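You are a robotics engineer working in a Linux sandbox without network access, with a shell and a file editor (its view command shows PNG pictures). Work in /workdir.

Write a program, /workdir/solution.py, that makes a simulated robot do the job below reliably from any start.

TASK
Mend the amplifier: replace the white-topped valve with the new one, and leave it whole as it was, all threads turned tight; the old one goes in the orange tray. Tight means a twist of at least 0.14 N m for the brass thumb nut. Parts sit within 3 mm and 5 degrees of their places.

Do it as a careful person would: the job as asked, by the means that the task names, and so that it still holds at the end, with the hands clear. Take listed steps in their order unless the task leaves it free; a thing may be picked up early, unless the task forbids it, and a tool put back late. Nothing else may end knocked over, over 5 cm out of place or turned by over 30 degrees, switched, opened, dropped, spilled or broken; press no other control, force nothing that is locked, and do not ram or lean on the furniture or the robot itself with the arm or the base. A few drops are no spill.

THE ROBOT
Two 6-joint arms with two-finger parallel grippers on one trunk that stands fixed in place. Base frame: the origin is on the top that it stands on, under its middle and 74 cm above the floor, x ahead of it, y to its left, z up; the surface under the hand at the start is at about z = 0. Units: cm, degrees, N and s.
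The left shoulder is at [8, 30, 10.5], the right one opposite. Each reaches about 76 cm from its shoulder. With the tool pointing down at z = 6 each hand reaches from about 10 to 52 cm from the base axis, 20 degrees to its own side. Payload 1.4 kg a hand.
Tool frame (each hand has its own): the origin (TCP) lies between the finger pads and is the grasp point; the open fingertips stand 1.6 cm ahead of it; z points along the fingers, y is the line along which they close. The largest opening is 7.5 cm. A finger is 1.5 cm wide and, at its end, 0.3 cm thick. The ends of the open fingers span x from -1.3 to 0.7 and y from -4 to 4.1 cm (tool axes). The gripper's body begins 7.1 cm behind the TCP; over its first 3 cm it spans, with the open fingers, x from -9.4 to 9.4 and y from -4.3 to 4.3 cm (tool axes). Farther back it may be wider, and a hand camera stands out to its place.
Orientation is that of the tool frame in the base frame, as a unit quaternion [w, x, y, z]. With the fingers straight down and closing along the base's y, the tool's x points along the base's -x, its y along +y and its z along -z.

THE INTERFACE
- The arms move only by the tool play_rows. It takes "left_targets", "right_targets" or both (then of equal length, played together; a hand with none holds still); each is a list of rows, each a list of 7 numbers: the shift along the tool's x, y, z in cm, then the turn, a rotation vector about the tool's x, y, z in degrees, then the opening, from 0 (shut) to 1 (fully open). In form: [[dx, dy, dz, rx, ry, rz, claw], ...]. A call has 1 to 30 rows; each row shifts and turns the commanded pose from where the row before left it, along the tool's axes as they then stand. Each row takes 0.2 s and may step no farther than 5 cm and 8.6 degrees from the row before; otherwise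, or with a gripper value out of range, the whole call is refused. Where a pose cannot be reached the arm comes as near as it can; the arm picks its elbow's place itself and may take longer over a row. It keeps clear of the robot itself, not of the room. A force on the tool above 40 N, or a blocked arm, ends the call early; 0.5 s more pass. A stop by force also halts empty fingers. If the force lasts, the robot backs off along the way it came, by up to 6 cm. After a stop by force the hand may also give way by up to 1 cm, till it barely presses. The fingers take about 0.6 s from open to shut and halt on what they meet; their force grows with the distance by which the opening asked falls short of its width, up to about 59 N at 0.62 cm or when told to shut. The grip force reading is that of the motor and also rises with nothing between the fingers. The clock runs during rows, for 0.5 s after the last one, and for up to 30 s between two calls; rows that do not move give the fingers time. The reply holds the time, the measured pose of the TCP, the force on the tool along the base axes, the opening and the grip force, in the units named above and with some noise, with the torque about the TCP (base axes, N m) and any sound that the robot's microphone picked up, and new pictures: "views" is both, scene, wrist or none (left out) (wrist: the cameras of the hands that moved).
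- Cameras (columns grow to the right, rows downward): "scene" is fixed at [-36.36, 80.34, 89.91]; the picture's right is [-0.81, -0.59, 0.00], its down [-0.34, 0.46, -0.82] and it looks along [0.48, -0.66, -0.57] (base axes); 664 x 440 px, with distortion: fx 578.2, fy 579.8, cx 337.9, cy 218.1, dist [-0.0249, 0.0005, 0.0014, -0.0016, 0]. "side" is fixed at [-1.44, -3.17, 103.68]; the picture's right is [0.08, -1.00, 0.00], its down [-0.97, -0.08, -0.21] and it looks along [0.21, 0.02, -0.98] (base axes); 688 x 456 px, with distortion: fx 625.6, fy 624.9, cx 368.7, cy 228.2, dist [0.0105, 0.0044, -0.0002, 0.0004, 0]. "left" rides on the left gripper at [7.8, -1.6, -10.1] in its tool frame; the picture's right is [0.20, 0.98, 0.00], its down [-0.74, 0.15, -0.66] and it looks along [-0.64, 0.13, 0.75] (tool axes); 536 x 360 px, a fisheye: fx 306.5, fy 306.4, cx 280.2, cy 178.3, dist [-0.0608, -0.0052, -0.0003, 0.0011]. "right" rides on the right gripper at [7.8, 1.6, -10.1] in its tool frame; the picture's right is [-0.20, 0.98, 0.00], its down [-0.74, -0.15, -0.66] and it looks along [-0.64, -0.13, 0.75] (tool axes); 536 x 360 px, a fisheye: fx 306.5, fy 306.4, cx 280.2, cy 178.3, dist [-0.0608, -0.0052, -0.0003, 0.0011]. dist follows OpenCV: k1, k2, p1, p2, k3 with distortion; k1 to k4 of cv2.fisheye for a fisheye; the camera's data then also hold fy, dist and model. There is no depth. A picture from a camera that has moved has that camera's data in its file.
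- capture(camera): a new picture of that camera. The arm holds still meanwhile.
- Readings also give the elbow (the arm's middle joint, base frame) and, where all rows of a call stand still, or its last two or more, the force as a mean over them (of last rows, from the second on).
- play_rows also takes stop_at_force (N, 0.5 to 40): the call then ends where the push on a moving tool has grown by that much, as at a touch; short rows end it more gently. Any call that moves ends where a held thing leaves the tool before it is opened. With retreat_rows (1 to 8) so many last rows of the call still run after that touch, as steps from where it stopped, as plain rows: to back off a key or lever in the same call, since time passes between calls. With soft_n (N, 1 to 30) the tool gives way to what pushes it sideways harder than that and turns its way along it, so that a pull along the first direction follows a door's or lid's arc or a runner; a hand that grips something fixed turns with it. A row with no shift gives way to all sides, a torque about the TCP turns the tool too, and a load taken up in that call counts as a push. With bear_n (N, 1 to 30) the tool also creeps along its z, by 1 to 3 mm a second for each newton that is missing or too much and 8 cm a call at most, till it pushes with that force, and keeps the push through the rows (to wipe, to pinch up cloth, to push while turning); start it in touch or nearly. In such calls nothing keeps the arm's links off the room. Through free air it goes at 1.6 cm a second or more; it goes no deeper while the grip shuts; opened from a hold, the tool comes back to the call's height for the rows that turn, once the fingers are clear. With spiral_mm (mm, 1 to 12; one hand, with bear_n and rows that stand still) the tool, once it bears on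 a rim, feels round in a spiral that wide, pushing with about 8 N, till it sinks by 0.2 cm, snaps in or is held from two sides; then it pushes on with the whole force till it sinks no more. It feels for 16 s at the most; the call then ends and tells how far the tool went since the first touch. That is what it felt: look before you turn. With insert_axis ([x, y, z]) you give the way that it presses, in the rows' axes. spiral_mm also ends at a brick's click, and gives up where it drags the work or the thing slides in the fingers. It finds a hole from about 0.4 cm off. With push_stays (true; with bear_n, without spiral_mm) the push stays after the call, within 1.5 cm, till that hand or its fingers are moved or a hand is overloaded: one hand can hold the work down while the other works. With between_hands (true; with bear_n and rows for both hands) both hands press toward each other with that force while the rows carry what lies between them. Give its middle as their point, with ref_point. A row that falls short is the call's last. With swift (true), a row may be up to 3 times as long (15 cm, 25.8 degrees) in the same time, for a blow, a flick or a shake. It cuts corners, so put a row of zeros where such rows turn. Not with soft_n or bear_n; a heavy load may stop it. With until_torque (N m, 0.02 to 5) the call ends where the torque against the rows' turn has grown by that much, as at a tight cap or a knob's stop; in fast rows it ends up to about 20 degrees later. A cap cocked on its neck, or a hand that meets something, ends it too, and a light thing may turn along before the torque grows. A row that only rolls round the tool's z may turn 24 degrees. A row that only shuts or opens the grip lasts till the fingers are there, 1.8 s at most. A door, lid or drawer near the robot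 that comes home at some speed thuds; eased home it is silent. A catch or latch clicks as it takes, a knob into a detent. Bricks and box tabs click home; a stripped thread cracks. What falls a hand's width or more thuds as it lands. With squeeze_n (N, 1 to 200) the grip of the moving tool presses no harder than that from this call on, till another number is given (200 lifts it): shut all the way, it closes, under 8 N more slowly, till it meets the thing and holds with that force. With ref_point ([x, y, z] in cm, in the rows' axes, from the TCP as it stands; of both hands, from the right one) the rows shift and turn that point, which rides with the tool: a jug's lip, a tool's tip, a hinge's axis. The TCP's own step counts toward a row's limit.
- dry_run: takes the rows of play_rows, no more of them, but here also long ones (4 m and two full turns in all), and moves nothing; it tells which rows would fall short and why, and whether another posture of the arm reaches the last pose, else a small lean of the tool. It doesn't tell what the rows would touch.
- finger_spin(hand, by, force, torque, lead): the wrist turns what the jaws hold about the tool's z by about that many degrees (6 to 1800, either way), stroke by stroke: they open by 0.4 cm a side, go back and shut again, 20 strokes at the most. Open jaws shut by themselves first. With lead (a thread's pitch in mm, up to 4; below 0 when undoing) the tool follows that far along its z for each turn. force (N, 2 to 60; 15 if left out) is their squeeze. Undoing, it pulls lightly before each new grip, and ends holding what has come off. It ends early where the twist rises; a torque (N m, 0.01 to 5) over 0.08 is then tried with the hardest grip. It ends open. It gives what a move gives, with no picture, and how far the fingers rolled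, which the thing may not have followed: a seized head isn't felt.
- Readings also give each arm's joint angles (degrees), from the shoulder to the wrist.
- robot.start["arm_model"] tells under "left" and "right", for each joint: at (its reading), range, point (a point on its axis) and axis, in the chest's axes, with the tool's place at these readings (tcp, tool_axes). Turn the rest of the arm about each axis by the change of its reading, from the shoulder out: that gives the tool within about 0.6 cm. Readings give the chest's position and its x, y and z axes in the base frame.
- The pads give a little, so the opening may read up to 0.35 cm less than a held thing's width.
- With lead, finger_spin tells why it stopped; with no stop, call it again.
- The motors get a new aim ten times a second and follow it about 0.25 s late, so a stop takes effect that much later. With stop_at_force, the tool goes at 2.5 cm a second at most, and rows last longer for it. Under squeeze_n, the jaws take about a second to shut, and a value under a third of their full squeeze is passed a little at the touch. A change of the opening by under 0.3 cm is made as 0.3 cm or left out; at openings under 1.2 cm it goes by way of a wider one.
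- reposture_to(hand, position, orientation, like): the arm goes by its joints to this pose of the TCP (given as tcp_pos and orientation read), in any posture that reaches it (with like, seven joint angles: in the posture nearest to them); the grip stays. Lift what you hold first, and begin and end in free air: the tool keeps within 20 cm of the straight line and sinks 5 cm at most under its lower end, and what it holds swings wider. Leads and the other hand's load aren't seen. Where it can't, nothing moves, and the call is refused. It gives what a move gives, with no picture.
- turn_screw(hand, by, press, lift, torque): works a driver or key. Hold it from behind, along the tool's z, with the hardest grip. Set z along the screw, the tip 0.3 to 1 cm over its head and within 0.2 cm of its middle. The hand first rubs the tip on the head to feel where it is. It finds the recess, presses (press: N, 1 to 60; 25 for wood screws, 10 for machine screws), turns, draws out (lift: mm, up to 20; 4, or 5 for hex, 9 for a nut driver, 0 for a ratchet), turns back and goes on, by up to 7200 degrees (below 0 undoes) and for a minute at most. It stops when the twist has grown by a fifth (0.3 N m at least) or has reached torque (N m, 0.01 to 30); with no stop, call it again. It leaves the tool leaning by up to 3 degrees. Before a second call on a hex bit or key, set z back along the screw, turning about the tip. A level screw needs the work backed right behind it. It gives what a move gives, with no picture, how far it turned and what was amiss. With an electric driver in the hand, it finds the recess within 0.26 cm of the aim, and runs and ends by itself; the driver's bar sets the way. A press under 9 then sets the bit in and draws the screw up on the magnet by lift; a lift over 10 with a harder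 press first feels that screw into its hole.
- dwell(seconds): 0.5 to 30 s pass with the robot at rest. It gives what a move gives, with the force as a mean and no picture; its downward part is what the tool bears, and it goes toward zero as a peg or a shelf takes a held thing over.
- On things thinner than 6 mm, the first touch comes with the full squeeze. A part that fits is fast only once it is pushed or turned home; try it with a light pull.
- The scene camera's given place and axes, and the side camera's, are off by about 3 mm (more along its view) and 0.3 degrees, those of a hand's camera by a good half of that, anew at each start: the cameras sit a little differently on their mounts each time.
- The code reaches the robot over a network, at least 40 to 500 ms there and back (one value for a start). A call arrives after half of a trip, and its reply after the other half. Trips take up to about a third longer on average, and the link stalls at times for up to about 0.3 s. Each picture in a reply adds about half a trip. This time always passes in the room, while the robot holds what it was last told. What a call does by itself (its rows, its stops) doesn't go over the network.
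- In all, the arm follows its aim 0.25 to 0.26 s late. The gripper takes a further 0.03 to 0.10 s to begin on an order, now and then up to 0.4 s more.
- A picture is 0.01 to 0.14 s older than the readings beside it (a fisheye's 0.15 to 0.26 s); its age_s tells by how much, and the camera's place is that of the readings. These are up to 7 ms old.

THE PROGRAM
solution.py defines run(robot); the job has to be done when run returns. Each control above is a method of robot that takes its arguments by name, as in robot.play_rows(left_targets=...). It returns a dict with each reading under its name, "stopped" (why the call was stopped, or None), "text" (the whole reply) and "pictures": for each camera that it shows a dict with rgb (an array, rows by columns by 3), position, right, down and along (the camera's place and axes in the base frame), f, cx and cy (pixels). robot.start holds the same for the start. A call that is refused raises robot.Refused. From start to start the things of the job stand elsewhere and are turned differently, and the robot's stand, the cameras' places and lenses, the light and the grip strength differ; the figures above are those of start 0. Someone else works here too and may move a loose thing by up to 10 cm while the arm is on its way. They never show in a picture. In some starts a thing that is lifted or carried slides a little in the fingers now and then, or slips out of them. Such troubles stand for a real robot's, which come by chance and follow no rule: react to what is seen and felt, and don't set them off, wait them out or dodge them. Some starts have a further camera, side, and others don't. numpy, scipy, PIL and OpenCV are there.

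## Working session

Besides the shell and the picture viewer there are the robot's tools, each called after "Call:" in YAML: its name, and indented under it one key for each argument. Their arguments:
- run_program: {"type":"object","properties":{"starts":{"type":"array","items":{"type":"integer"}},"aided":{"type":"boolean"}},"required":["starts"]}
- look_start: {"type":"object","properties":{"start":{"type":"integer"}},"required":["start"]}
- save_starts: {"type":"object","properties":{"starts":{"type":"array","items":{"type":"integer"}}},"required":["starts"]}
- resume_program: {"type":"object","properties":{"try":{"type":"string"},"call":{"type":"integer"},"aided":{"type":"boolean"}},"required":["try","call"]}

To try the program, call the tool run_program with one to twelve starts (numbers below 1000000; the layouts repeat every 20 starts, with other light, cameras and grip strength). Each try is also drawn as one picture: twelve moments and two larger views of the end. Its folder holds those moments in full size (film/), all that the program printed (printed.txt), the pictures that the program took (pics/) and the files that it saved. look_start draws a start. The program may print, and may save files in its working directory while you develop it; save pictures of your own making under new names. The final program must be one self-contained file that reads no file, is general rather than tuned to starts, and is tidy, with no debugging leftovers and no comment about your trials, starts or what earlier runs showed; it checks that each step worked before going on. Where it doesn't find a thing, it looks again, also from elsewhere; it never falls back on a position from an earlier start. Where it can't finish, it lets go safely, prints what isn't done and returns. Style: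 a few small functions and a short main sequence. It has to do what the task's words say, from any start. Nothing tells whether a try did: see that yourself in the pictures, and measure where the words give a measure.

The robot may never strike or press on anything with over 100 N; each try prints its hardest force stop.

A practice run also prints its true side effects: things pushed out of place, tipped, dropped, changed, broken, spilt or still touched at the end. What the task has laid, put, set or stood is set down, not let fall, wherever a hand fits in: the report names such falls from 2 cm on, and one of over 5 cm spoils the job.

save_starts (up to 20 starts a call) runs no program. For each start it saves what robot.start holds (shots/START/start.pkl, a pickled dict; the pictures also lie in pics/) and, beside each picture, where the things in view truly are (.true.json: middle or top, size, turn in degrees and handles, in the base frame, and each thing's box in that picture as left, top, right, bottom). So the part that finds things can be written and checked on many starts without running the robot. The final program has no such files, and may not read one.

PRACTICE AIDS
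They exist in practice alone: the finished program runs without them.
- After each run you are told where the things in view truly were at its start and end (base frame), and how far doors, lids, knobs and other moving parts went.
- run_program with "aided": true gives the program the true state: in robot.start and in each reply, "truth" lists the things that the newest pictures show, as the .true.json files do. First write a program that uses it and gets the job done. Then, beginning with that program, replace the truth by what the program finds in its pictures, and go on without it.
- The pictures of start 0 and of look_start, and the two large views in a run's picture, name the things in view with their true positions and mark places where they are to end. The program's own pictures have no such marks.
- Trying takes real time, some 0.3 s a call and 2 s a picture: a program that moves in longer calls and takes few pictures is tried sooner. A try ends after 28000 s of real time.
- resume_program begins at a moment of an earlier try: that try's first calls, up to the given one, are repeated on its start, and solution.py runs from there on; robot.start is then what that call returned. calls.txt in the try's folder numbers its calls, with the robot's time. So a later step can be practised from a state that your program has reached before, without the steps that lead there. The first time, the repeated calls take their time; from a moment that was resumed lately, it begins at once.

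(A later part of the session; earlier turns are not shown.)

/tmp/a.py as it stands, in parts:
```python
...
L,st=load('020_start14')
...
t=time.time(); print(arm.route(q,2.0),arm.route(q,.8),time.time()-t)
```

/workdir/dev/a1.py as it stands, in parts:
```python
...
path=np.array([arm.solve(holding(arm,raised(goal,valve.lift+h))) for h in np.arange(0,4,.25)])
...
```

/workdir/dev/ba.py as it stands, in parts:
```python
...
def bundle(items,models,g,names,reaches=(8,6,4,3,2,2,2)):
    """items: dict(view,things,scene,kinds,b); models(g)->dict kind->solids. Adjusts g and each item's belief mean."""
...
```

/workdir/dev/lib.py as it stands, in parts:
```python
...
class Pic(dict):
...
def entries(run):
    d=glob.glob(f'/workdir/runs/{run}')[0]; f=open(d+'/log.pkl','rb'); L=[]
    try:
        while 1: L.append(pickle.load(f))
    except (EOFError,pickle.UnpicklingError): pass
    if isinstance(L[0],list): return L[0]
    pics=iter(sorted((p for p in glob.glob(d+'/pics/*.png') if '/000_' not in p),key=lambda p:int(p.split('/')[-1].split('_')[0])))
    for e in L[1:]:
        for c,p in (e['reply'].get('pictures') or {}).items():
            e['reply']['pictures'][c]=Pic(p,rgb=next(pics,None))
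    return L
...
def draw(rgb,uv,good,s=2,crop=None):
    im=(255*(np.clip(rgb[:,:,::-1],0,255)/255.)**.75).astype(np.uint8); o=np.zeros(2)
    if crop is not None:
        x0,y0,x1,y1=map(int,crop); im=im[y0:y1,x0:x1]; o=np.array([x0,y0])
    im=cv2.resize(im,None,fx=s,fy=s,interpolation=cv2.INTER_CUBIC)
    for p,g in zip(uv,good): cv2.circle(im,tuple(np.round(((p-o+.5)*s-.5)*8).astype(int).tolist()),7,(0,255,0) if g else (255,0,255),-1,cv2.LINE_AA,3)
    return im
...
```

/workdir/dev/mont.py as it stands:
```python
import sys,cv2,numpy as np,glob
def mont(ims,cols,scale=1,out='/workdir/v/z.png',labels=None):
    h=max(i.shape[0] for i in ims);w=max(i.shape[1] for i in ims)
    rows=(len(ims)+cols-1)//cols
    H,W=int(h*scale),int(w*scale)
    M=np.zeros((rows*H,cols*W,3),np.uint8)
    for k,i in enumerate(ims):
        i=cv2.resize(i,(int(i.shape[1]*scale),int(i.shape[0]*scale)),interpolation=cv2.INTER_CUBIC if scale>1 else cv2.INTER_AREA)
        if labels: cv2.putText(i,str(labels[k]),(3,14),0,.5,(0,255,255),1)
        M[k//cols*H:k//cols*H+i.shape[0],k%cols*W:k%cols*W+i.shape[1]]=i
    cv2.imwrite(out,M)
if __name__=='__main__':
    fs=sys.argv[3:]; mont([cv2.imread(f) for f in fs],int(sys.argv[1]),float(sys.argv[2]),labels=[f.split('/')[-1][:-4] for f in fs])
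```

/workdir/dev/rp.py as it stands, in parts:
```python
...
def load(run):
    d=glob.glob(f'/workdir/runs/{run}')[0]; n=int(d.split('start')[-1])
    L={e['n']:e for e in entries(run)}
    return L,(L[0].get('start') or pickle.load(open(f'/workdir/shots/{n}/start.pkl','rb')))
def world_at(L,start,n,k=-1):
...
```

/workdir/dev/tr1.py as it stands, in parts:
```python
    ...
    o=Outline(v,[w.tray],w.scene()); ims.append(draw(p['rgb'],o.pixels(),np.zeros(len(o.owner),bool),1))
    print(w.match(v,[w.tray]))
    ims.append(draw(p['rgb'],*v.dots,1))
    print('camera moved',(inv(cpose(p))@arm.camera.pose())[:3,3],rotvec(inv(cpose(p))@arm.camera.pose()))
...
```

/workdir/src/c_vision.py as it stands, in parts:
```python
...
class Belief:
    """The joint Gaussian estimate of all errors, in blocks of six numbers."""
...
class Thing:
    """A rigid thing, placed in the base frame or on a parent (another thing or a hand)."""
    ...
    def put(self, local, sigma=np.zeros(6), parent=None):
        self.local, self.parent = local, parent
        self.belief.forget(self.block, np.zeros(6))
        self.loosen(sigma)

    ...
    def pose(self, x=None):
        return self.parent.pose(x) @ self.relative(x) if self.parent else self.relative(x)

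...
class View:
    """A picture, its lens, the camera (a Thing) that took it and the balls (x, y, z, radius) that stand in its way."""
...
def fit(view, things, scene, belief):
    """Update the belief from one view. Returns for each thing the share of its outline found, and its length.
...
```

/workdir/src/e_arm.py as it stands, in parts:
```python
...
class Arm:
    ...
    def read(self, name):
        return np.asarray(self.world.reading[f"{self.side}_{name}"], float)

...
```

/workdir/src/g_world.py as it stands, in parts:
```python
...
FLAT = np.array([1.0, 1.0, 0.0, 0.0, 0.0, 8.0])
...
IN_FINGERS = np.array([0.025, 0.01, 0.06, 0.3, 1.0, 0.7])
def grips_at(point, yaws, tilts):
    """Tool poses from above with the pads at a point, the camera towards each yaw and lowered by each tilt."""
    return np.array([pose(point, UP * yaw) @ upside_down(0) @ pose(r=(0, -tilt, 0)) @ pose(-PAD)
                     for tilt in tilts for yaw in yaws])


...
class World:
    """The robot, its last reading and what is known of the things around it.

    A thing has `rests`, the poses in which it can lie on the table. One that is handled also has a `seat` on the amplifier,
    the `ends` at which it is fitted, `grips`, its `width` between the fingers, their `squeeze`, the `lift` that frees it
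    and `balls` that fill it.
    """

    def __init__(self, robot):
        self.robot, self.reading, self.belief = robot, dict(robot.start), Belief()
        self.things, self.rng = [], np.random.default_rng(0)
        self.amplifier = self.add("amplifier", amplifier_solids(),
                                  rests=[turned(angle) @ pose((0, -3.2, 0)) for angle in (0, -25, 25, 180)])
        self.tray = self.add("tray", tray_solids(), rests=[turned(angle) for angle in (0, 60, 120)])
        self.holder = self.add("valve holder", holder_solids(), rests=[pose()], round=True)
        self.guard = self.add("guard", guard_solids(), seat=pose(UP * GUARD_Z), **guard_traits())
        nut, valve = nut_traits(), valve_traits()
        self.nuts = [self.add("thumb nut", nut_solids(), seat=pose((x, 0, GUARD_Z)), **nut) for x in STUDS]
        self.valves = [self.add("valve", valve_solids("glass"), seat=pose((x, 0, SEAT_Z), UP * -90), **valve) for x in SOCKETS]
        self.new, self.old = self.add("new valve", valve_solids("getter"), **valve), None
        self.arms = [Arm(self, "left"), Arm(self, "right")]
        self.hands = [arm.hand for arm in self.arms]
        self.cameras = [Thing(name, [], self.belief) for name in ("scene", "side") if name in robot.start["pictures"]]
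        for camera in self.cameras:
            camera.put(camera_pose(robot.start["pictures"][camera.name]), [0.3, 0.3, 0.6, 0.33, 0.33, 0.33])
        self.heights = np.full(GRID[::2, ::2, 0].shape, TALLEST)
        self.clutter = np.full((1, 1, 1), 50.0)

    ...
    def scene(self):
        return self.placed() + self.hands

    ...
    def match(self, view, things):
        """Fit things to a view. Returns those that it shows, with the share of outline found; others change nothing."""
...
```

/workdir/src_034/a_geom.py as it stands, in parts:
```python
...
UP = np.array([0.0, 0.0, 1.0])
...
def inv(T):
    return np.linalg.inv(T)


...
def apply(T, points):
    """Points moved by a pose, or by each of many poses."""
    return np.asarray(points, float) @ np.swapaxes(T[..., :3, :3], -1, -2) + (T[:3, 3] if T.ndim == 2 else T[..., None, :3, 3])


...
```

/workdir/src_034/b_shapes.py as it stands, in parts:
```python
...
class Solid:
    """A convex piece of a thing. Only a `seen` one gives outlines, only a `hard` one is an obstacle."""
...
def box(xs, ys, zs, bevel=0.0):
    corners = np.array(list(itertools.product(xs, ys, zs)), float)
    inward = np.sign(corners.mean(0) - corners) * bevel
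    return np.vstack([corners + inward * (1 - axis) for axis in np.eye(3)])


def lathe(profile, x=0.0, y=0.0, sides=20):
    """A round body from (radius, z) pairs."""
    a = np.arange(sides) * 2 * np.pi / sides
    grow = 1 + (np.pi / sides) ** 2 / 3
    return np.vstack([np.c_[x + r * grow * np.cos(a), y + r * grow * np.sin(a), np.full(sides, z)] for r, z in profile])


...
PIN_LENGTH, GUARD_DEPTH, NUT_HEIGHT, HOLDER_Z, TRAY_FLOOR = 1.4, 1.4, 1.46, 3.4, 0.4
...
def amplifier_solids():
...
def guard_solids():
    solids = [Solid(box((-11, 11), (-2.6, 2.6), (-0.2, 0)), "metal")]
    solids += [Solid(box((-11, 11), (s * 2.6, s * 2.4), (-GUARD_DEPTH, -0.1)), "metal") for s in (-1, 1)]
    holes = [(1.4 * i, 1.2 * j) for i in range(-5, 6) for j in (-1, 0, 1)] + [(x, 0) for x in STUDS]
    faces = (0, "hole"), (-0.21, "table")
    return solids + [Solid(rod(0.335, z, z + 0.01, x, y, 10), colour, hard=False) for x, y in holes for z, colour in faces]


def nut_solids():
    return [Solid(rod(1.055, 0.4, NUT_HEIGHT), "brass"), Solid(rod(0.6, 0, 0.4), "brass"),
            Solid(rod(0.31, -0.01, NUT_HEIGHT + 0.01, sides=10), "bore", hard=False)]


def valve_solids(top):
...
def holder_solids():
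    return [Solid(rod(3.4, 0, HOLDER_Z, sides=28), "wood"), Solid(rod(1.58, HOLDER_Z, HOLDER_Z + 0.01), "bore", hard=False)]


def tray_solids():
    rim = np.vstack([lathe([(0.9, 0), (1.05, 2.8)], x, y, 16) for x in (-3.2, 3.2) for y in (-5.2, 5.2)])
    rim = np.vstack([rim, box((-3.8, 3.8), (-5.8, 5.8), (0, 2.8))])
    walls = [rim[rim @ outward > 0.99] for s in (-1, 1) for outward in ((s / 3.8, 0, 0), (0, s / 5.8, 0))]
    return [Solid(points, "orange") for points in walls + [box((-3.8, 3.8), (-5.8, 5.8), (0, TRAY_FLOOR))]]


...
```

View /workdir/v/z.png

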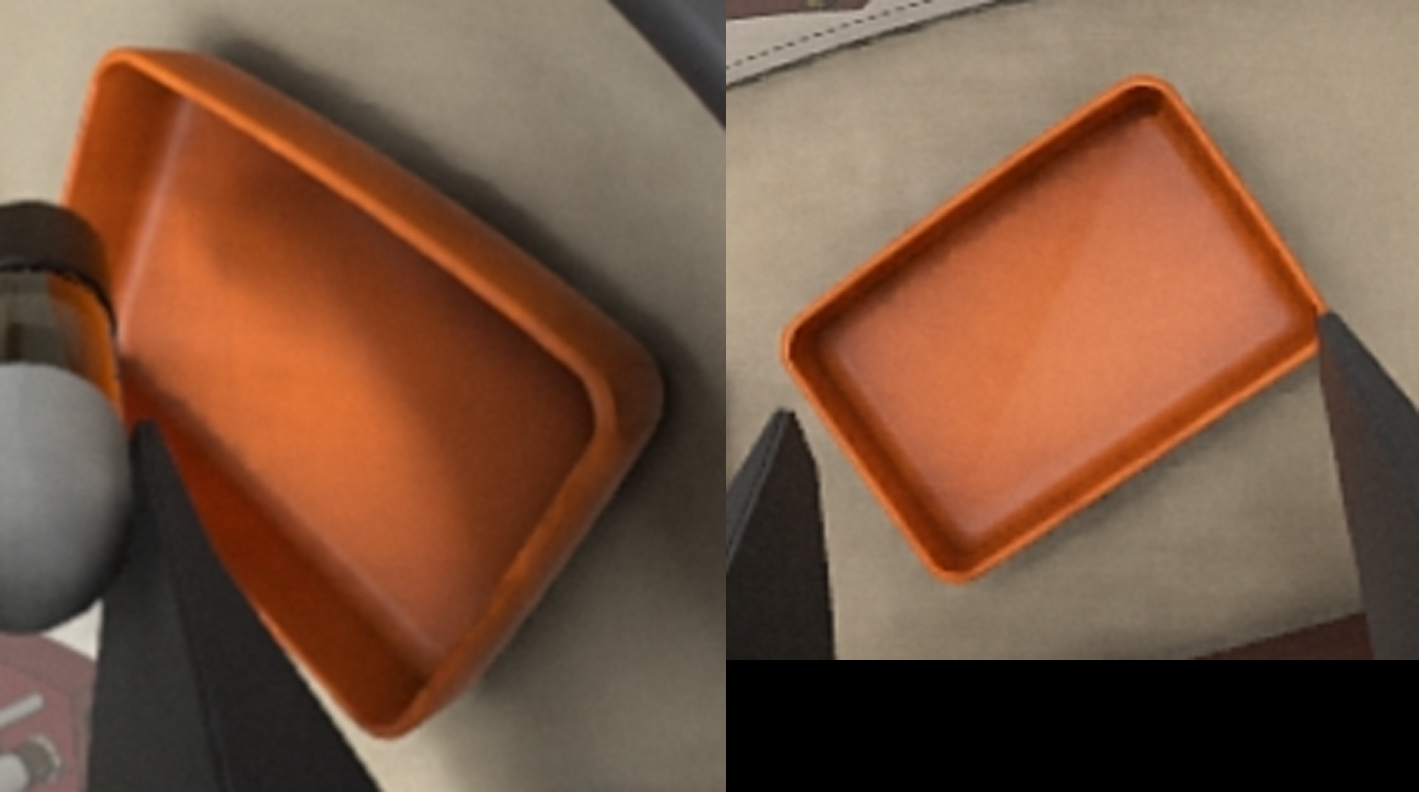

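```bash
cd /workdir; cat dev/hooks.py; for d in runs/02[6-9]_* runs/03[1-3]_*; do [ -f $d/log.txt ] && echo "$(basename $d) $(awk '/===== put_in_tray/{f=1} /===== plug_in/{f=0} f' $d/log.txt | grep -o 'tray [0-9.]*/[0-9]*' | tr '\n' ' ')"; done
```

```text
# ---- DEV hooks
import pickle, traceback, time, resource
np.set_printoptions(precision=2, suppress=True, linewidth=200)
LOG=[dict(n=0)]; NCALL=[0]; OUT=open('log.txt','w')
PK=open('log.pkl','wb')
def _flush():
    pickle.dump(LOG.pop(),PK); PK.flush()
def P(*a):
    print(*a,file=OUT,flush=True)
    if a[0]=='MISHAP': print('#%d'%NCALL[0],a[1])
def _notes(r): return [l for l in r['text'].split('\n') if not l.startswith(('left_','right_','chest','time','stops so far')) and 'joints allow' not in l and l not in('taken','')]
def _state(w):
    T=w.things+[t for a in w.arms for t in (a.foot,a.camera,a.hand)]+w.cameras
    ref=lambda p: None if p is None else ('arm',w.arms.index(p)) if p in w.arms else ('thing',T.index(p))
    return dict(heights=w.heights.astype(np.int8),casts=[t.cast for t in T],old=ref(w.old),mean=w.belief.mean.copy(),cov=w.belief.cov.astype(np.float32),things=[(t.local,ref(t.parent)) for t in T],
        arms=[dict(aim=a.aim,command=a.command,bias=a.bias,opening=a.opening,adrift=a.adrift,held=ref(a.held)) for a in w.arms],
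        reading={k:v for k,v in w.reading.items() if k not in('pictures','arm_model')})
def _restore(w,s):
    T=w.things+[t for a in w.arms for t in (a.foot,a.camera,a.hand)]+w.cameras
    de=lambda p: None if p is None else (w.arms if p[0]=='arm' else T)[p[1]]
    w.belief.mean,w.belief.cov=s['mean'].copy(),s['cov'].astype(float)+1e-6*np.eye(len(s['cov']))
    for t,(l,p) in zip(T,s['things']): t.local,t.parent=l,de(p)
    w.reading.update(s['reading']); w.heights[:len(s["heights"])]=s["heights"]; w.old=de(s['old'])
    for t,c in zip(T,s['casts']): t.cast=c
    for v in w.valves*bool(w.old): v.solids=valve_solids('white' if v is w.old else 'getter')
    for a,d in zip(w.arms,s['arms']):
        a.__dict__.update(d); a.held=de(d['held']); a.joints=a.chain.solve(tool_pose(w.reading,a.side)); a.hand.solids=hand_solids(round(float(a.read('gripper_width')),1))
def _trace(w,control,args,r):
    NCALL[0]+=1
    _flush()
    LOG.append(dict(n=NCALL[0],control=control,args=args,cpu=time.process_time(),reply={k:v if k!='pictures' else {c:dict(p,rgb=None) for c,p in v.items()} for k,v in r.items() if k!='arm_model'}))
    n=_notes(r)
    if n or r['stopped']: P('  #%d'%NCALL[0],control,r.get('time'),n or r['stopped'])
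def _note(w,view,things,sh,ln):
    res=list(zip(sh,ln)); arm=view.camera.parent
    LOG[-1].setdefault('fits',[]).append(dict(state=_state(w),things=[w.things.index(t) if t in w.things else -1 for t in things],res=res,
        uv=getattr(view,'dots',[np.zeros((0,2))])[0],good=getattr(view,'dots',[0,[]])[1]))
    P('  #%d look'%NCALL[0],view.camera.name[:2],' '.join('%s %.2f/%d'%(t.name.split()[-1][:5],*x) for t,x in zip(things,res)))
World.say=lambda w,*a:P(*a); World.trace=_trace; World.note=_note
def checkpoint(w,name):
    P('== checkpoint',name,'call',NCALL[0],'t',w.reading['time'])
    st={k:v for k,v in w.robot.start.items()} if 'START' not in globals() else START
    st=dict(st,pictures={c:{k:v for k,v in p.items() if k!='rgb'} for c,p in st['pictures'].items()})
    pickle.dump(dict(state=_state(w),start=st,n=NCALL[0]),open('ck_%s.pkl'%name,'wb'))
def resumed(robot):
    global START
    import base64,zlib
    ck=pickle.loads(zlib.decompress(base64.b64decode(CKPT))); START=ck['start']
    class R: start=START
    w=World(R); w.robot=robot; _restore(w,ck['state']); w.chart([]); w.reading.update(robot.start); NCALL[0]=ck['n']
    return w
def truth(w,name): return [t for t in w.reading.get('truth',[]) if t['name']==name and 'centre' in t]
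def tshow(w,name): P('   truth',name,[(t['centre'],t['yaw'],t['tilt']) for t in truth(w,name)])
_run=run
def run(robot):
    LOG[0]['start']=robot.start
    try: _run(robot)
    except Exception: P(traceback.format_exc()); print(traceback.format_exc()[-400:])
    finally: _flush(); P('cpu %.0f s, memory %.0f MB'%(time.process_time(),resource.getrusage(0).ru_maxrss/1000))
026_start100 tray 0.97/88 tray 0.98/104 
026_start101 tray 0.49/134 tray 0.88/133 tray 0.96/105 
026_start102 tray 0.67/138 tray 0.67/138 tray 0.94/108 
026_start103 tray 0.66/131 tray 0.82/133 tray 0.99/102 
026_start104 tray 0.72/132 tray 0.52/131 tray 0.92/117 
026_start105 tray 0.61/127 tray 0.41/123 tray 0.69/127 tray 0.41/123 tray 0.75/100 tray 0.56/127 tray 0.53/128 tray 0.64/128 tray 0.53/129 tray 0.58/113 
026_start106 tray 0.53/104 tray 0.73/105 tray 0.54/123 
026_start107 tray 0.79/97 tray 0.81/96 tray 0.93/99 
026_start108 tray 0.39/137 tray 0.56/138 tray 0.97/110 
026_start109 tray 0.75/114 tray 0.69/113 tray 0.77/114 tray 0.71/114 tray 0.97/110 
026_start110 tray 0.38/104 tray 0.59/103 tray 0.89/118 
026_start111 tray 0.82/119 tray 0.63/119 tray 0.96/109 
027_start20 tray 0.97/96 tray 0.62/128 
027_start22 tray 0.69/144 tray 0.69/141 tray 0.98/112 
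027_start23 tray 0.88/124 tray 0.97/98 
027_start24 tray 0.64/124 tray 0.54/125 tray 0.96/106 
027_start25 tray 0.36/127 tray 0.58/128 tray 0.60/130 tray 0.74/108 
027_start26 tray 0.43/97 tray 0.75/97 tray 0.94/107 
027_start27 tray 0.69/125 tray 0.68/125 tray 0.84/118 
027_start31 tray 0.64/152 tray 0.75/154 tray 0.72/116 
027_start32 tray 0.85/123 tray 0.91/123 tray 0.59/114 
027_start33 tray 0.87/108 tray 0.97/103 
027_start36 tray 0.87/98 tray 0.95/105 
027_start38 tray 0.87/151 tray 0.99/101 
028_start112 tray 0.85/117 tray 0.89/116 tray 0.54/115 
028_start113 tray 0.27/139 tray 0.77/135 tray 0.98/105 
028_start114 tray 0.65/124 tray 0.57/128 tray 0.99/109 
028_start115 tray 0.74/148 tray 0.62/147 tray 0.59/148 tray 0.61/147 tray 0.83/126 
028_start116 tray 0.89/89 tray 0.96/97 
028_start117 tray 0.85/86 tray 0.87/87 tray 0.65/126 
028_start118 tray 0.91/130 tray 1.00/104 
028_start119 tray 0.82/125 tray 0.74/125 tray 0.97/113 
028_start120 tray 0.91/89 tray 0.98/99 
028_start121 tray 0.72/122 tray 0.78/121 tray 0.74/122 tray 0.97/101 
028_start122 tray 0.71/128 tray 0.71/127 tray 0.75/104 
028_start123 tray 0.80/144 tray 0.78/144 tray 0.59/129 
029_start114 
029_start122 
029_start200 
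029_start203 
029_start214 
029_start217 
029_start218 
029_start221 
029_start222 
029_start229 
029_start234 
029_start246 
031_start124 tray 0.78/131 tray 0.57/133 tray 0.97/111 
031_start126 tray 0.52/103 tray 0.60/104 tray 0.91/120 
031_start130 tray 0.75/100 tray 0.87/99 tray 0.93/120 
032_start10 tray 0.80/111 tray 0.78/111 tray 0.77/119 
032_start13 tray 0.89/122 tray 0.97/106 
032_start14 tray 0.75/124 tray 0.72/124 tray 0.97/116 
032_start19 
032_start2 tray 0.82/119 tray 0.75/118 tray 0.56/115 
032_start23 tray 0.95/132 tray 0.99/103 
032_start29 tray 0.86/127 tray 0.96/108 
032_start30 tray 0.78/102 tray 0.85/102 tray 0.85/116 
032_start34 tray 0.80/111 tray 0.82/111 tray 0.81/118 
032_start4 tray 0.63/131 tray 0.66/131 tray 0.86/119 
032_start6 tray 0.90/110 tray 0.97/100 
032_start9 tray 0.83/115 tray 0.83/115 tray 0.81/115 tray 0.85/115 tray 0.64/125 
033_start0 tray 0.91/94 tray 0.99/104 
033_start1 tray 0.89/130 tray 0.98/115 
033_start11 tray 0.66/152 tray 0.81/149 tray 0.96/95 
033_start19 tray 0.57/148 tray 0.58/148 tray 0.96/113 
033_start2 tray 0.91/118 tray 0.66/122 
033_start3 tray 0.96/126 tray 0.75/118 
033_start4 
033_start5 tray 0.69/131 tray 0.57/130 tray 0.70/130 tray 0.58/130 tray 0.96/105 
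033_start6 tray 0.93/100 tray 0.97/93 
033_start7 tray 0.57/134 tray 0.62/133 tray 0.97/98 
033_start8 tray 0.88/127 tray 0.80/123 
033_start9 
```

```bash
cd /workdir/dev; cat > tr2.py <<'EOF'
"""collect hand views of the tray"""
from rp import *
import lib
lib.P=P=lambda *a:None
out=[]
for d in sorted(glob.glob('/workdir/runs/02[678]_*')+glob.glob('/workdir/runs/03[123]_*')):
    if not os.path.exists(d+'/log.pkl'): continue
    try: L,st=load(os.path.basename(d))
    except Exception as e: print(d,e); continue
    for n,e in L.items():
        fs=[(k,f) for k,f in enumerate(e.get('fits',[])) if 1 in f['things']]
        if not fs or e['args']['camera'] not in('left','right'): continue
        k,f=max(fs,key=lambda kf:kf[1]['res'][kf[1]['things'].index(1)][0]); sh,ln=f['res'][f['things'].index(1)]
        if ln<30: continue
        w,arm,v=world_at(L,st,n,k)
        p=dict(e['reply']['pictures'][arm.side]); 
        out.append(dict(run=os.path.basename(d),n=n,share=sh,pic=p,cast=arm.camera.cast,eye=v.eye,tray=w.tray.pose(),held=bool(arm.held),
            balls=np.c_[apply(v.eye,v.centres),v.radii],scene=[(t.name,t.pose(),t.solids if t.name=='hand' or 'valve' in t.name else None) for t in w.scene() if t is not w.tray]))
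    print(d,len(out),flush=True)
pickle.dump(out,open('/tmp/trayviews.pkl','wb'))
EOF
time python3 tr2.py | tail -3; nproc; free -g | head -2
```

```text
2
               total        used        free      shared  buff/cache   available
Mem:               3           0           3           0           0           3Traceback (most recent call last):
  File "/workdir/dev/tr2.py", line 15, in <module>
    w,arm,v=world_at(L,st,n,k)
            ~~~~~~~~^^^^^^^^^^
  File "/workdir/dev/rp.py", line 22, in world_at
    return w,cam.parent,w.view(cam,p)
                        ~~~~~~^^^^^^^
  File "/workdir/src/g_world.py", line 110, in view
    return View(picture, camera, np.vstack([MAST, *balls]) * [1, 1, 1, 0.9])
  File "/workdir/src/c_vision.py", line 105, in __init__
    self.tones = tones(cv2.GaussianBlur(rgb, (0, 0), 0.6)) - camera.cast
                 ~~~~~^^^^^^^^^^^^^^^^^^^^^^^^^^^^^^^^^^^^
  File "/workdir/src/c_vision.py", line 90, in tones
    r, g, b = np.moveaxis(np.log(np.asarray(rgb, np.float32) + 14), -1, 0)
    ^^^^^^^
ValueError: not enough values to unpack (expected 3, got 1)

real	0m0.903s
user	0m0.979s
sys	0m0.105s
```

```bash
cd /workdir; for d in runs/02[5-9]_* runs/03*; do echo -n "$(basename $d):$(ls $d/pics 2>/dev/null | grep -c png) "; done; df -h /workdir | tail -1
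```

```text
025_start12:0 025_start21:0 025_start22:0 025_start23:0 025_start29:0 025_start30:0 025_start35:0 025_start38:0 025_start43:0 025_start47:0 025_start5:0 025_start6:0 026_start100:0 026_start101:0 026_start102:0 026_start103:0 026_start104:0 026_start105:0 026_start106:0 026_start107:0 026_start108:0 026_start109:0 026_start110:0 026_start111:0 027_start20:0 027_start22:0 027_start23:0 027_start24:0 027_start25:0 027_start26:0 027_start27:0 027_start31:0 027_start32:0 027_start33:0 027_start36:0 027_start38:0 028_start112:0 028_start113:0 028_start114:0 028_start115:0 028_start116:0 028_start117:0 028_start118:0 028_start119:0 028_start120:0 028_start121:0 028_start122:0 028_start123:0 029_start114:0 029_start122:0 029_start200:0 029_start203:0 029_start214:0 029_start217:0 029_start218:0 029_start221:0 029_start222:0 029_start229:0 029_start234:0 029_start246:0 030_start124:0 030_start125:0 030_start126:0 030_start127:0 030_start128:0 030_start129:0 030_start130:0 030_start131:0 030_start132:0 030_start133:0 030_start134:0 030_start135:0 031_start124:0 031_start126:0 031_start130:0 032_start10:0 032_start13:0 032_start14:0 032_start19:0 032_start2:0 032_start23:0 032_start29:0 032_start30:0 032_start34:0 032_start4:0 032_start6:0 032_start9:0 033_start0:224 033_start1:221 033_start11:226 033_start19:237 033_start2:234 033_start3:216 033_start4:379 033_start5:227 033_start6:386 033_start7:261 033_start8:221 033_start9:302 034_start136:207 034_start137:189 034_start138:178 034_start139:238 034_start140:204 034_start141:212 034_start142:205 034_start143:216 034_start144:196 034_start145:192 034_start146:173 034_start147:186 035_start148:172 035_start149:266 035_start150:212 035_start151:251 035_start152:213 035_start153:184 035_start154:246 035_start155:189 035_start156:190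 035_start157:199 035_start158:172 035_start159:208 /dev/vda        252G  8.5G   73G  11% /
```

```bash
cd /workdir/dev; sed -i "s#sorted(glob.glob('/workdir/runs/02\[678\]_\*')+glob.glob('/workdir/runs/03\[123\]_\*'))#sorted(glob.glob('/workdir/runs/033_*'))#" tr2.py; time python3 tr2.py | tail -3
cat > tr3.py <<'EOF'
from ba import *
D=pickle.load(open('/tmp/trayviews.pkl','rb'))
KINDS={'amplifier':amplifier_solids(),'guard':guard_solids(),'thumb nut':nut_solids(),'valve holder':holder_solids()}
def item(d,solids):
    b=Belief(); cam=Thing('cam',[],b); cam.cast=d['cast']; cam.put(d['eye'],[.12,.12,.12,.4,.4,.4])
    tray=Thing('tray',solids,b); tray.put(d['tray'],FLAT*.3)
    scene=[Thing(n,s or KINDS[n],Belief(),local=T) for n,T,s in d['scene']]
    return dict(view=View(Pic(d['pic']),cam,d['balls']),things=[tray],scene=[tray]+scene,kinds=[(tray,'tray')],b=b,d=d)
def tray_model(g):
    g=type('G',(),g)
    def ring(inset,r,z): return np.vstack([lathe([(r,z)],sx*(g.a-inset-r),sy*(g.b-inset-r),16) for sx in (-1,1) for sy in (-1,1)])
    return {'tray':[Solid(np.vstack([ring(0,g.r1,g.h-g.e),ring(g.e,g.r1-g.e,g.h),ring(g.t,g.r0,g.f),ring(g.t+g.f,g.r0-g.f,0)]),'orange')]}
def shares(solids,show=None):
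    out=[];ims=[]
    for d in D:
        it=item(d,solids); out.append(fit(it['view'],it['things'],it['scene'],it['b'])[0][0])
        if show and d['held']: ims.append(draw(Pic(d['pic'])['rgb'],*it['view'].dots,1))
    if show: mont(ims[:12],3,.9)
    out=np.array(out); held=np.array([d['held'] for d in D]); print('held',out[held],'\nfree',np.sort(out[~held]))
if __name__=='__main__':
    shares(tray_solids())
    g=dict(a=4.25,b=6.25,h=2.8,e=.1,r1=.9,t=.15,r0=.85,f=.15)
    items=[item(d,tray_model(g)['tray']) for d in D]
    bundle(items,tray_model,g,['a','b','h','r1','t','r0'],(5,4,3,3,2,2))
    shares(tray_model(g)['tray'],1)
EOF
cat mont.py; time python3 tr3.py
```

```text
/workdir/runs/033_start7 28
/workdir/runs/033_start8 31
/workdir/runs/033_start9 32
import sys,cv2,numpy as np,glob
def mont(ims,cols,scale=1,out='/workdir/v/z.png',labels=None):
    h=max(i.shape[0] for i in ims);w=max(i.shape[1] for i in ims)
    rows=(len(ims)+cols-1)//cols
    H,W=int(h*scale),int(w*scale)
    M=np.zeros((rows*H,cols*W,3),np.uint8)
    for k,i in enumerate(ims):
        i=cv2.resize(i,(int(i.shape[1]*scale),int(i.shape[0]*scale)),interpolation=cv2.INTER_CUBIC if scale>1 else cv2.INTER_AREA)
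        if labels: cv2.putText(i,str(labels[k]),(3,14),0,.5,(0,255,255),1)
        M[k//cols*H:k//cols*H+i.shape[0],k%cols*W:k%cols*W+i.shape[1]]=i
    cv2.imwrite(out,M)
if __name__=='__main__':
    fs=sys.argv[3:]; mont([cv2.imread(f) for f in fs],int(sys.argv[1]),float(sys.argv[2]),labels=[f.split('/')[-1][:-4] for f in fs])
held [0.95 0.88 0.83 0.56 0.91 0.97 0.68 0.89 0.67 0.91] 
free [0.67 0.69 0.74 0.82 0.84 0.93 0.93 0.94 0.95 0.96 0.96 0.96 0.96 0.96 0.96 0.96 0.96 0.96 0.97 0.97 0.98 0.99]
real	0m15.620s
user	0m14.802s
sys	0m0.460s
Traceback (most recent call last):
  File "/workdir/dev/tr3.py", line 24, in <module>
    bundle(items,tray_model,g,['a','b','h','r1','t','r0'],(5,4,3,3,2,2))
    ~~~~~~^^^^^^^^^^^^^^^^^^^^^^^^^^^^^^^^^^^^^^^^^^^^^^^^^^^^^^^^^^^^^^
  File "/workdir/dev/ba.py", line 21, in bundle
    m=(o.solid==s)&(o.owner==k)
       ^^^^^^^
AttributeError: 'Outline' object has no attribute 'solid'

real	0m3.782s
user	0m4.257s
sys	0m0.212s
```

```bash
cd /workdir/dev; sed -i 's/m=(o.solid==s)&(o.owner==k)/m=(getattr(o,"solid",s)==s)\&(o.owner==k)/' ba.py
cat >> tr1.py <<'EOF'
EOF
python3 - <<'EOF'
s=open('/workdir/dev/tr1.py').read()
s=s.replace("ims=[]\n","ims=[]; D=[d for d in pickle.load(open('/tmp/trayviews.pkl','rb')) if d['run']!='148']\n")
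s=s.replace("    print(w.match(v,[w.tray]))\n","""    w.needed=lambda t:.1
    if 'left' in n: w.valves[1].solids=valve_solids('white'); w.valves[1].put(inv(grips_at(UP*7.3,[0],[16])[0]),IN_FINGERS*3,arm); w.match(v,[w.valves[1]])
    print(w.match(v,[w.tray])); print(w.match(v,[w.tray]))
    D.append(dict(run='148',n=n,pic=p,cast=arm.camera.cast,eye=v.eye,tray=w.tray.pose(),held='left' in n,balls=np.c_[apply(v.eye,v.centres),v.radii],scene=[(t.name,t.pose(),t.solids) for t in w.scene() if t is not w.tray]))
    pickle.dump(D,open('/tmp/trayviews.pkl','wb'))
""")
open('/workdir/dev/tr1.py','w').write(s)
EOF
python3 tr1.py 412_left 389_left 447_left 408_right 403_right | grep -v '^ \['; time python3 tr3.py
```

```text
412_left [ 34.48  -7.66 142.62  -9.67  66.96  71.29] [[-0.9  -0.2   0.4  30.21]
    valve 0.19/108
    tray 0.36/129
{<lib.Thing object at 0x7f0ef906b250>: np.float64(0.3643410852713178)}
    tray 0.35/127
{<lib.Thing object at 0x7f0ef906b250>: np.float64(0.3464566929133858)}
camera moved [ 0.73 -0.09  0.73] [-1.72  0.96  1.78]
389_left [ 33.15  -7.34 141.75  -8.72  65.46  69.92] [[-0.9  -0.19  0.39 30.63]
    valve 0.18/107
    tray 0.36/138
{<lib.Thing object at 0x7f0ef9077f20>: np.float64(0.36231884057971014)}
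    tray 0.36/138
{<lib.Thing object at 0x7f0ef9077f20>: np.float64(0.36231884057971014)}
camera moved [0.68 0.12 0.53] [-0.76  1.05  0.94]
447_left [ 34.43  -6.84 142.1   -9.86  66.67  71.1 ] [[-0.9  -0.2   0.39 30.39]
    valve 0.14/107
    tray 0.34/129
{<lib.Thing object at 0x7f0ef87ba120>: np.float64(0.34108527131782945)}
    tray 0.33/129
{<lib.Thing object at 0x7f0ef87ba120>: np.float64(0.32558139534883723)}
camera moved [0.73 0.03 0.72] [-1.48  0.85  1.35]
408_right [  65.21    5.9   100.23   60.22  114.5  -111.04] [[ 0.88 -0.1   0.47 30.93]
    tray 0.92/110
{<lib.Thing object at 0x7f0ef9077e30>: np.float64(0.9181818181818182)}
    tray 0.91/110
{<lib.Thing object at 0x7f0ef9077e30>: np.float64(0.9090909090909091)}
camera moved [-0.63  0.34 -0.91] [ 0.72  3.83 -3.3 ]
403_right [ 26.47  -9.4  116.04  43.2   69.06  98.73] [[-0.45  0.85  0.26 32.17]
    tray 0.62/113
{<lib.Thing object at 0x7f0ef87bb020>: np.float64(0.6194690265486725)}
    tray 0.64/113
{<lib.Thing object at 0x7f0ef87bb020>: np.float64(0.6371681415929203)}
camera moved [-1.34  0.24 -0.26] [-0.56  3.19 -3.93]
held [0.95 0.88 0.83 0.56 0.91 0.97 0.68 0.89 0.67 0.91 0.34 0.39 0.34] 
free [0.61 0.67 0.69 0.74 0.82 0.84 0.92 0.93 0.93 0.94 0.95 0.96 0.96 0.96 0.96 0.96 0.96 0.96 0.96 0.96 0.97 0.97 0.98 0.99]
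inl 0.88 {'a': 4.218, 'b': 6.213, 'h': 2.896, 'r1': 0.95, 't': 0.164, 'r0': 0.521}
held [0.98 0.92 0.8  0.77 0.83 0.96 0.63 0.92 0.78 0.93 0.57 0.57 0.56] 
free [0.5  0.59 0.79 0.83 0.87 0.94 0.98 0.98 0.99 1.   1.   1.   1.   1.   1.   1.   1.   1.   1.   1.   1.   1.   1.   1.  ]
real	0m9.478s
user	0m10.689s
sys	0m0.324s
```

View /workdir/v/z.png

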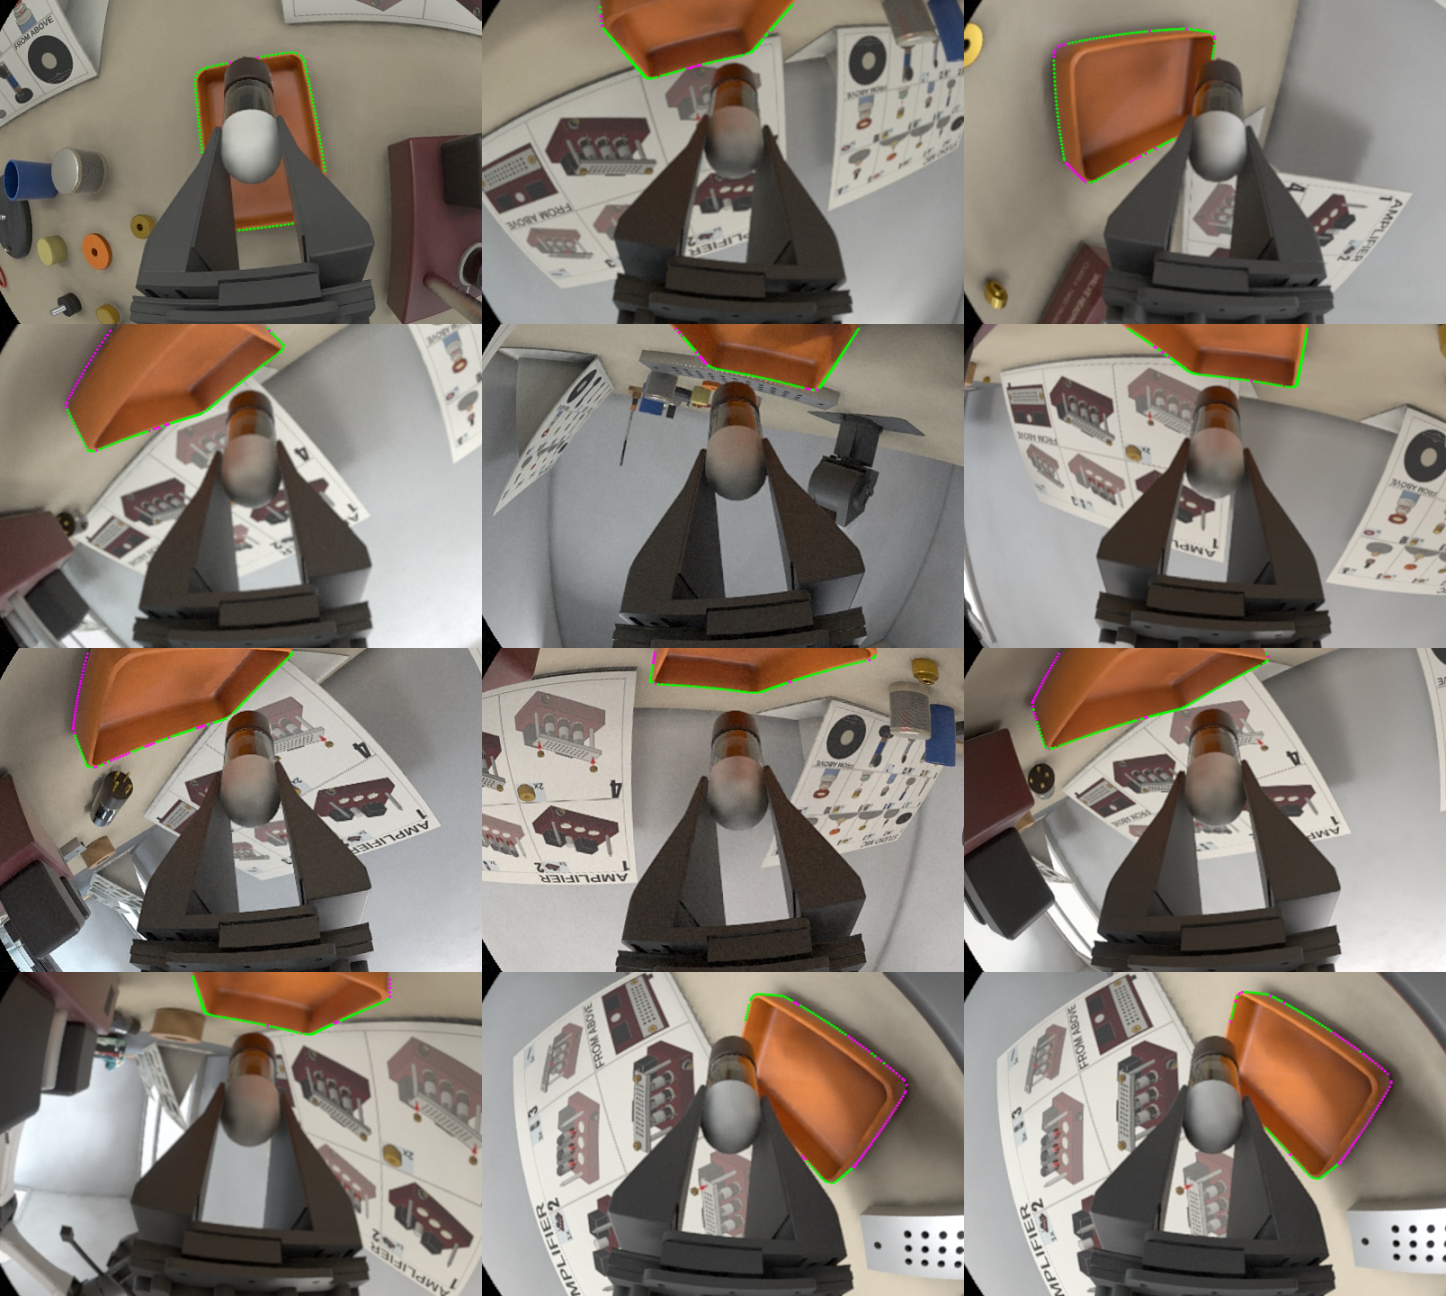

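```bash
cd /workdir/dev; cat ../src/f_colour.py | sed -n 1,90p; cat > tr4.py <<'EOF'
from tr3 import *
def new(a=3.28,b=5.28,r=.95,h=2.85,lo=2.2):
    rim = np.vstack([lathe([(r-.15, 0), (r, h)], x, y, 16) for x in (-a, a) for y in (-b, b)])
    band = np.vstack([lathe([(r-.03, lo), (r, h)], x, y, 16) for x in (-a, a) for y in (-b, b)])
    rim = np.vstack([rim, box((-3.8, 3.8), (-5.8, 5.8), (0, 2.8))])
    walls = [rim[rim @ outward > 0.99] for s in (-1, 1) for outward in ((s / 3.8, 0, 0), (0, s / 5.8, 0))]
    return [Solid(band*[1.002,1.002,1.002],'orange',hard=False)]+[Solid(points, "orange",seen=False) for points in walls] + [Solid(box((-3.8, 3.8), (-5.8, 5.8), (0, TRAY_FLOOR)),'orange')]
def go(S):
    R=[]
    for d in D:
        it=item(d,S); (sh,ln),=fit(it['view'],it['things'],it['scene'],it['b']); R.append((sh,ln,d['held'],draw(Pic(d['pic'])['rgb'],*it['view'].dots,1)))
    print('held',np.array([r[0] for r in R if r[2]]),[int(r[1]) for r in R if r[2]],'\nfree',np.sort([r[0] for r in R if not r[2]]))
    R.sort(key=lambda r:r[0]); mont([r[3] for r in R[:6]],3,.9,labels=['%.2f'%r[0] for r in R])
for kw in (dict(a=3.3,b=5.3,h=2.8),dict(a=3.25,b=5.25,h=2.8),dict(a=3.27,b=5.27,h=2.8),): print(kw); go(new(**kw))
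EOF
python3 tr4.py
```

```text
# ---------------------------------------------------------------- colours on the table

CELL, TALLEST = 0.5, 28
GRID = np.stack(np.meshgrid(np.arange(-15, 70, CELL), np.arange(-65, 65, CELL), [0], indexing="ij"), -1)[:, :, 0]
WORKSPACE = (abs(GRID[..., 0] - 33) < 27) & (abs(GRID[..., 1]) < 48) & (norm(abs(GRID) - [3, 30, 0]) > 10)
TABLE = tones(COLOURS["table"])


def colour_cast(view):
    """How far the most common colour of the table's top is from the supposed one."""
    seen, inside = view.probe(view.tones, GRID)
    seen, cast = seen[inside & (abs(GRID[..., 0] - 20) < 25) & (abs(GRID[..., 1]) < 48)] - TABLE, np.zeros(3)
    for width in (0.12, 0.08, 0.05, 0.04, 0.03, 0.03):
        cast = np.average(seen, 0, np.exp(-0.5 * (norm((seen - cast) * [0.4, 1, 1]) / width) ** 2) + 1e-12)
    return cast.astype(np.float32)


def likeness(seen, colour):
    tone = tones(COLOURS[colour])
    off = norm((seen - tone) * [0.4 if colour in ("table", "metal") else 1, 1, 1])
    return np.exp(-0.5 * (off / (0.05 + 0.3 * norm(tone - TABLE))) ** 2)


def bare_table(view):
    off = cv2.GaussianBlur(view.tones, (0, 0), 1) - TABLE
    alike = (norm(off[..., 1:]) < 0.042) & (abs(off[..., 0] + 0.04) < 0.17)
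    patches, _ = ndimage.label(ndimage.binary_opening(alike, iterations=2))
    return np.float32((patches > 0) & (np.bincount(patches.ravel()) > 1200)[patches])


def carve(heights, view):
    """Lower the heights, one for each square cm, to where the view surely sees the bare table past them."""
    levels, border = np.arange(TALLEST)[:, None, None], max(2, int(1.5 * np.radians(view.camera.waver()) * view.focal[0]))
    P("  carve", view.camera.name, border)  # DEV
    bare, inside = view.probe(ndimage.minimum_filter(bare_table(view), 2 * border + 1), GRID[::2, ::2] + levels[..., None] * UP)
    return np.where(inside & (bare > 0.9), np.minimum(levels, heights), heights).min(0)


def depth_image(view, things):
    uv = np.mgrid[2:view.size[1]:4, 2:view.size[0]:4][::-1].transpose(1, 2, 0)
    depth = first_hits(view, things, uv.reshape(-1, 2))[1].reshape(uv.shape[:2])
    return cv2.resize(np.float32(depth), view.size, interpolation=cv2.INTER_NEAREST)


def top_view(thing):
    """For each colour the points at which it shows from above, when the thing lies on the table."""
    rest, eye = thing.rests[0], UP * 500
    corners = apply(rest, thing.corners())
    low, high = corners.min(0) - 1.2, corners.max(0) + 1.2
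    step = norm(high - low) / 45
    ground = np.array([(x, y, 0) for x in np.arange(low[0], high[0], step) for y in np.arange(low[1], high[1], step)])
    rays = unit(ground - eye)
    depths = np.array([solid.depth(apply(inv(rest), eye), rays @ rest[:3, :3]) for solid in thing.solids] + [norm(ground - eye)])
    colours = np.array([solid.colour for solid in thing.solids] + ["table"])[depths.argmin(0)]
    points = eye + rays * depths.min(0)[:, None]
    return {colour: points[colours == colour] for colour in sorted(set(colours) - {"glass", "hole", "bore", "ivory"})}


def colours_at(views, points):
    """What each view shows at points, whether it has a clear sight of them, and whether any sees the bare table past them."""
    seen, inside = map(np.array, zip(*[view.probe(view.layers, points) for view in views]))
    clear = inside & (seen[..., 3] > [norm(points - view.eye[:3, 3]) - 1 for view in views])
    return seen[..., :3], clear, (seen[..., 4] * inside).max(0)


def candidates(views, thing):
    """The places on the table (poses) where the views best show the colours of the thing."""
    layer = functools.cache(lambda z: colours_at(views, GRID + UP * z))

    def evidence(colour, z):
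        seen, clear, bare = layer(z)
        alike = clear * likeness(seen, colour)
        return np.maximum(bare, alike.max(0)) if colour == "table" else (1 - bare) * alike.sum(0) / (clear.sum(0) + 0.4)

    yaws, parts, edges = np.arange(0, 1 if thing.round else 360, 10), top_view(thing), (np.arange(-31, 31) + 0.5) * CELL
    score = np.float32([WORKSPACE] * len(yaws))
    for colour, points in parts.items():
        share, levels = np.zeros_like(score), np.round(points[:, 2] / 0.7) * 0.7
        for z in np.unique(levels):
            image = np.float32(evidence(colour, z))
            for k, yaw in enumerate(yaws):
                kernel = np.histogram2d(*apply(turned(yaw), points[levels == z])[:, :2].T, edges)[0]
                share[k] += cv2.filter2D(image, -1, kernel / len(points), borderType=cv2.BORDER_CONSTANT)
        score *= (0.05 + np.abs(share)) ** (1 / len(parts))
    peaks = np.argwhere((score > 0.28) & (score == ndimage.maximum_filter(score, (11, 11, 11), mode="wrap")))
    peaks = peaks[np.argsort(-score[tuple(peaks.T)])[:4]]
    P("candidates", thing.name, [(round(float(score[k, i, j]), 2), *GRID[i, j, :2].tolist(), int(yaws[k])) for k, i, j in peaks])  # DEV
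    return [pose(GRID[i, j]) @ turned(yaws[k]) for k, i, j in peaks]


{'a': 3.3, 'b': 5.3, 'h': 2.8}
held [0.95 0.88 0.86 0.85 0.93 0.96 0.91 0.91 0.95 0.89 0.77 0.85 0.82] [100, 146, 59, 121, 136, 139, 105, 118, 113, 140, 35, 48, 34] 
free [0.57 0.61 0.67 0.7  0.83 0.86 0.9  0.91 0.93 0.94 0.94 0.94 0.96 0.98 0.98 0.98 0.98 0.99 0.99 1.   1.   1.   1.   1.  ]
{'a': 3.25, 'b': 5.25, 'h': 2.8}
held [0.99 0.92 0.72 0.84 0.84 0.96 0.96 0.91 0.9  0.94 0.79 0.82 0.81] [101, 146, 60, 119, 135, 137, 103, 116, 113, 139, 38, 49, 36] 
free [0.4  0.54 0.63 0.78 0.79 0.83 0.98 0.99 0.99 0.99 1.   1.   1.   1.   1.   1.   1.   1.   1.   1.   1.   1.   1.   1.  ]
{'a': 3.27, 'b': 5.27, 'h': 2.8}
held [0.98 0.9  0.9  0.87 0.93 0.96 0.95 0.86 0.9  0.94 0.8  0.86 0.84] [103, 145, 62, 119, 135, 138, 102, 118, 113, 139, 35, 49, 37] 
free [0.56 0.6  0.62 0.82 0.94 0.95 0.97 0.98 0.99 0.99 0.99 1.   1.   1.   1.   1.   1.   1.   1.   1.   1.   1.   1.   1.  ]
```

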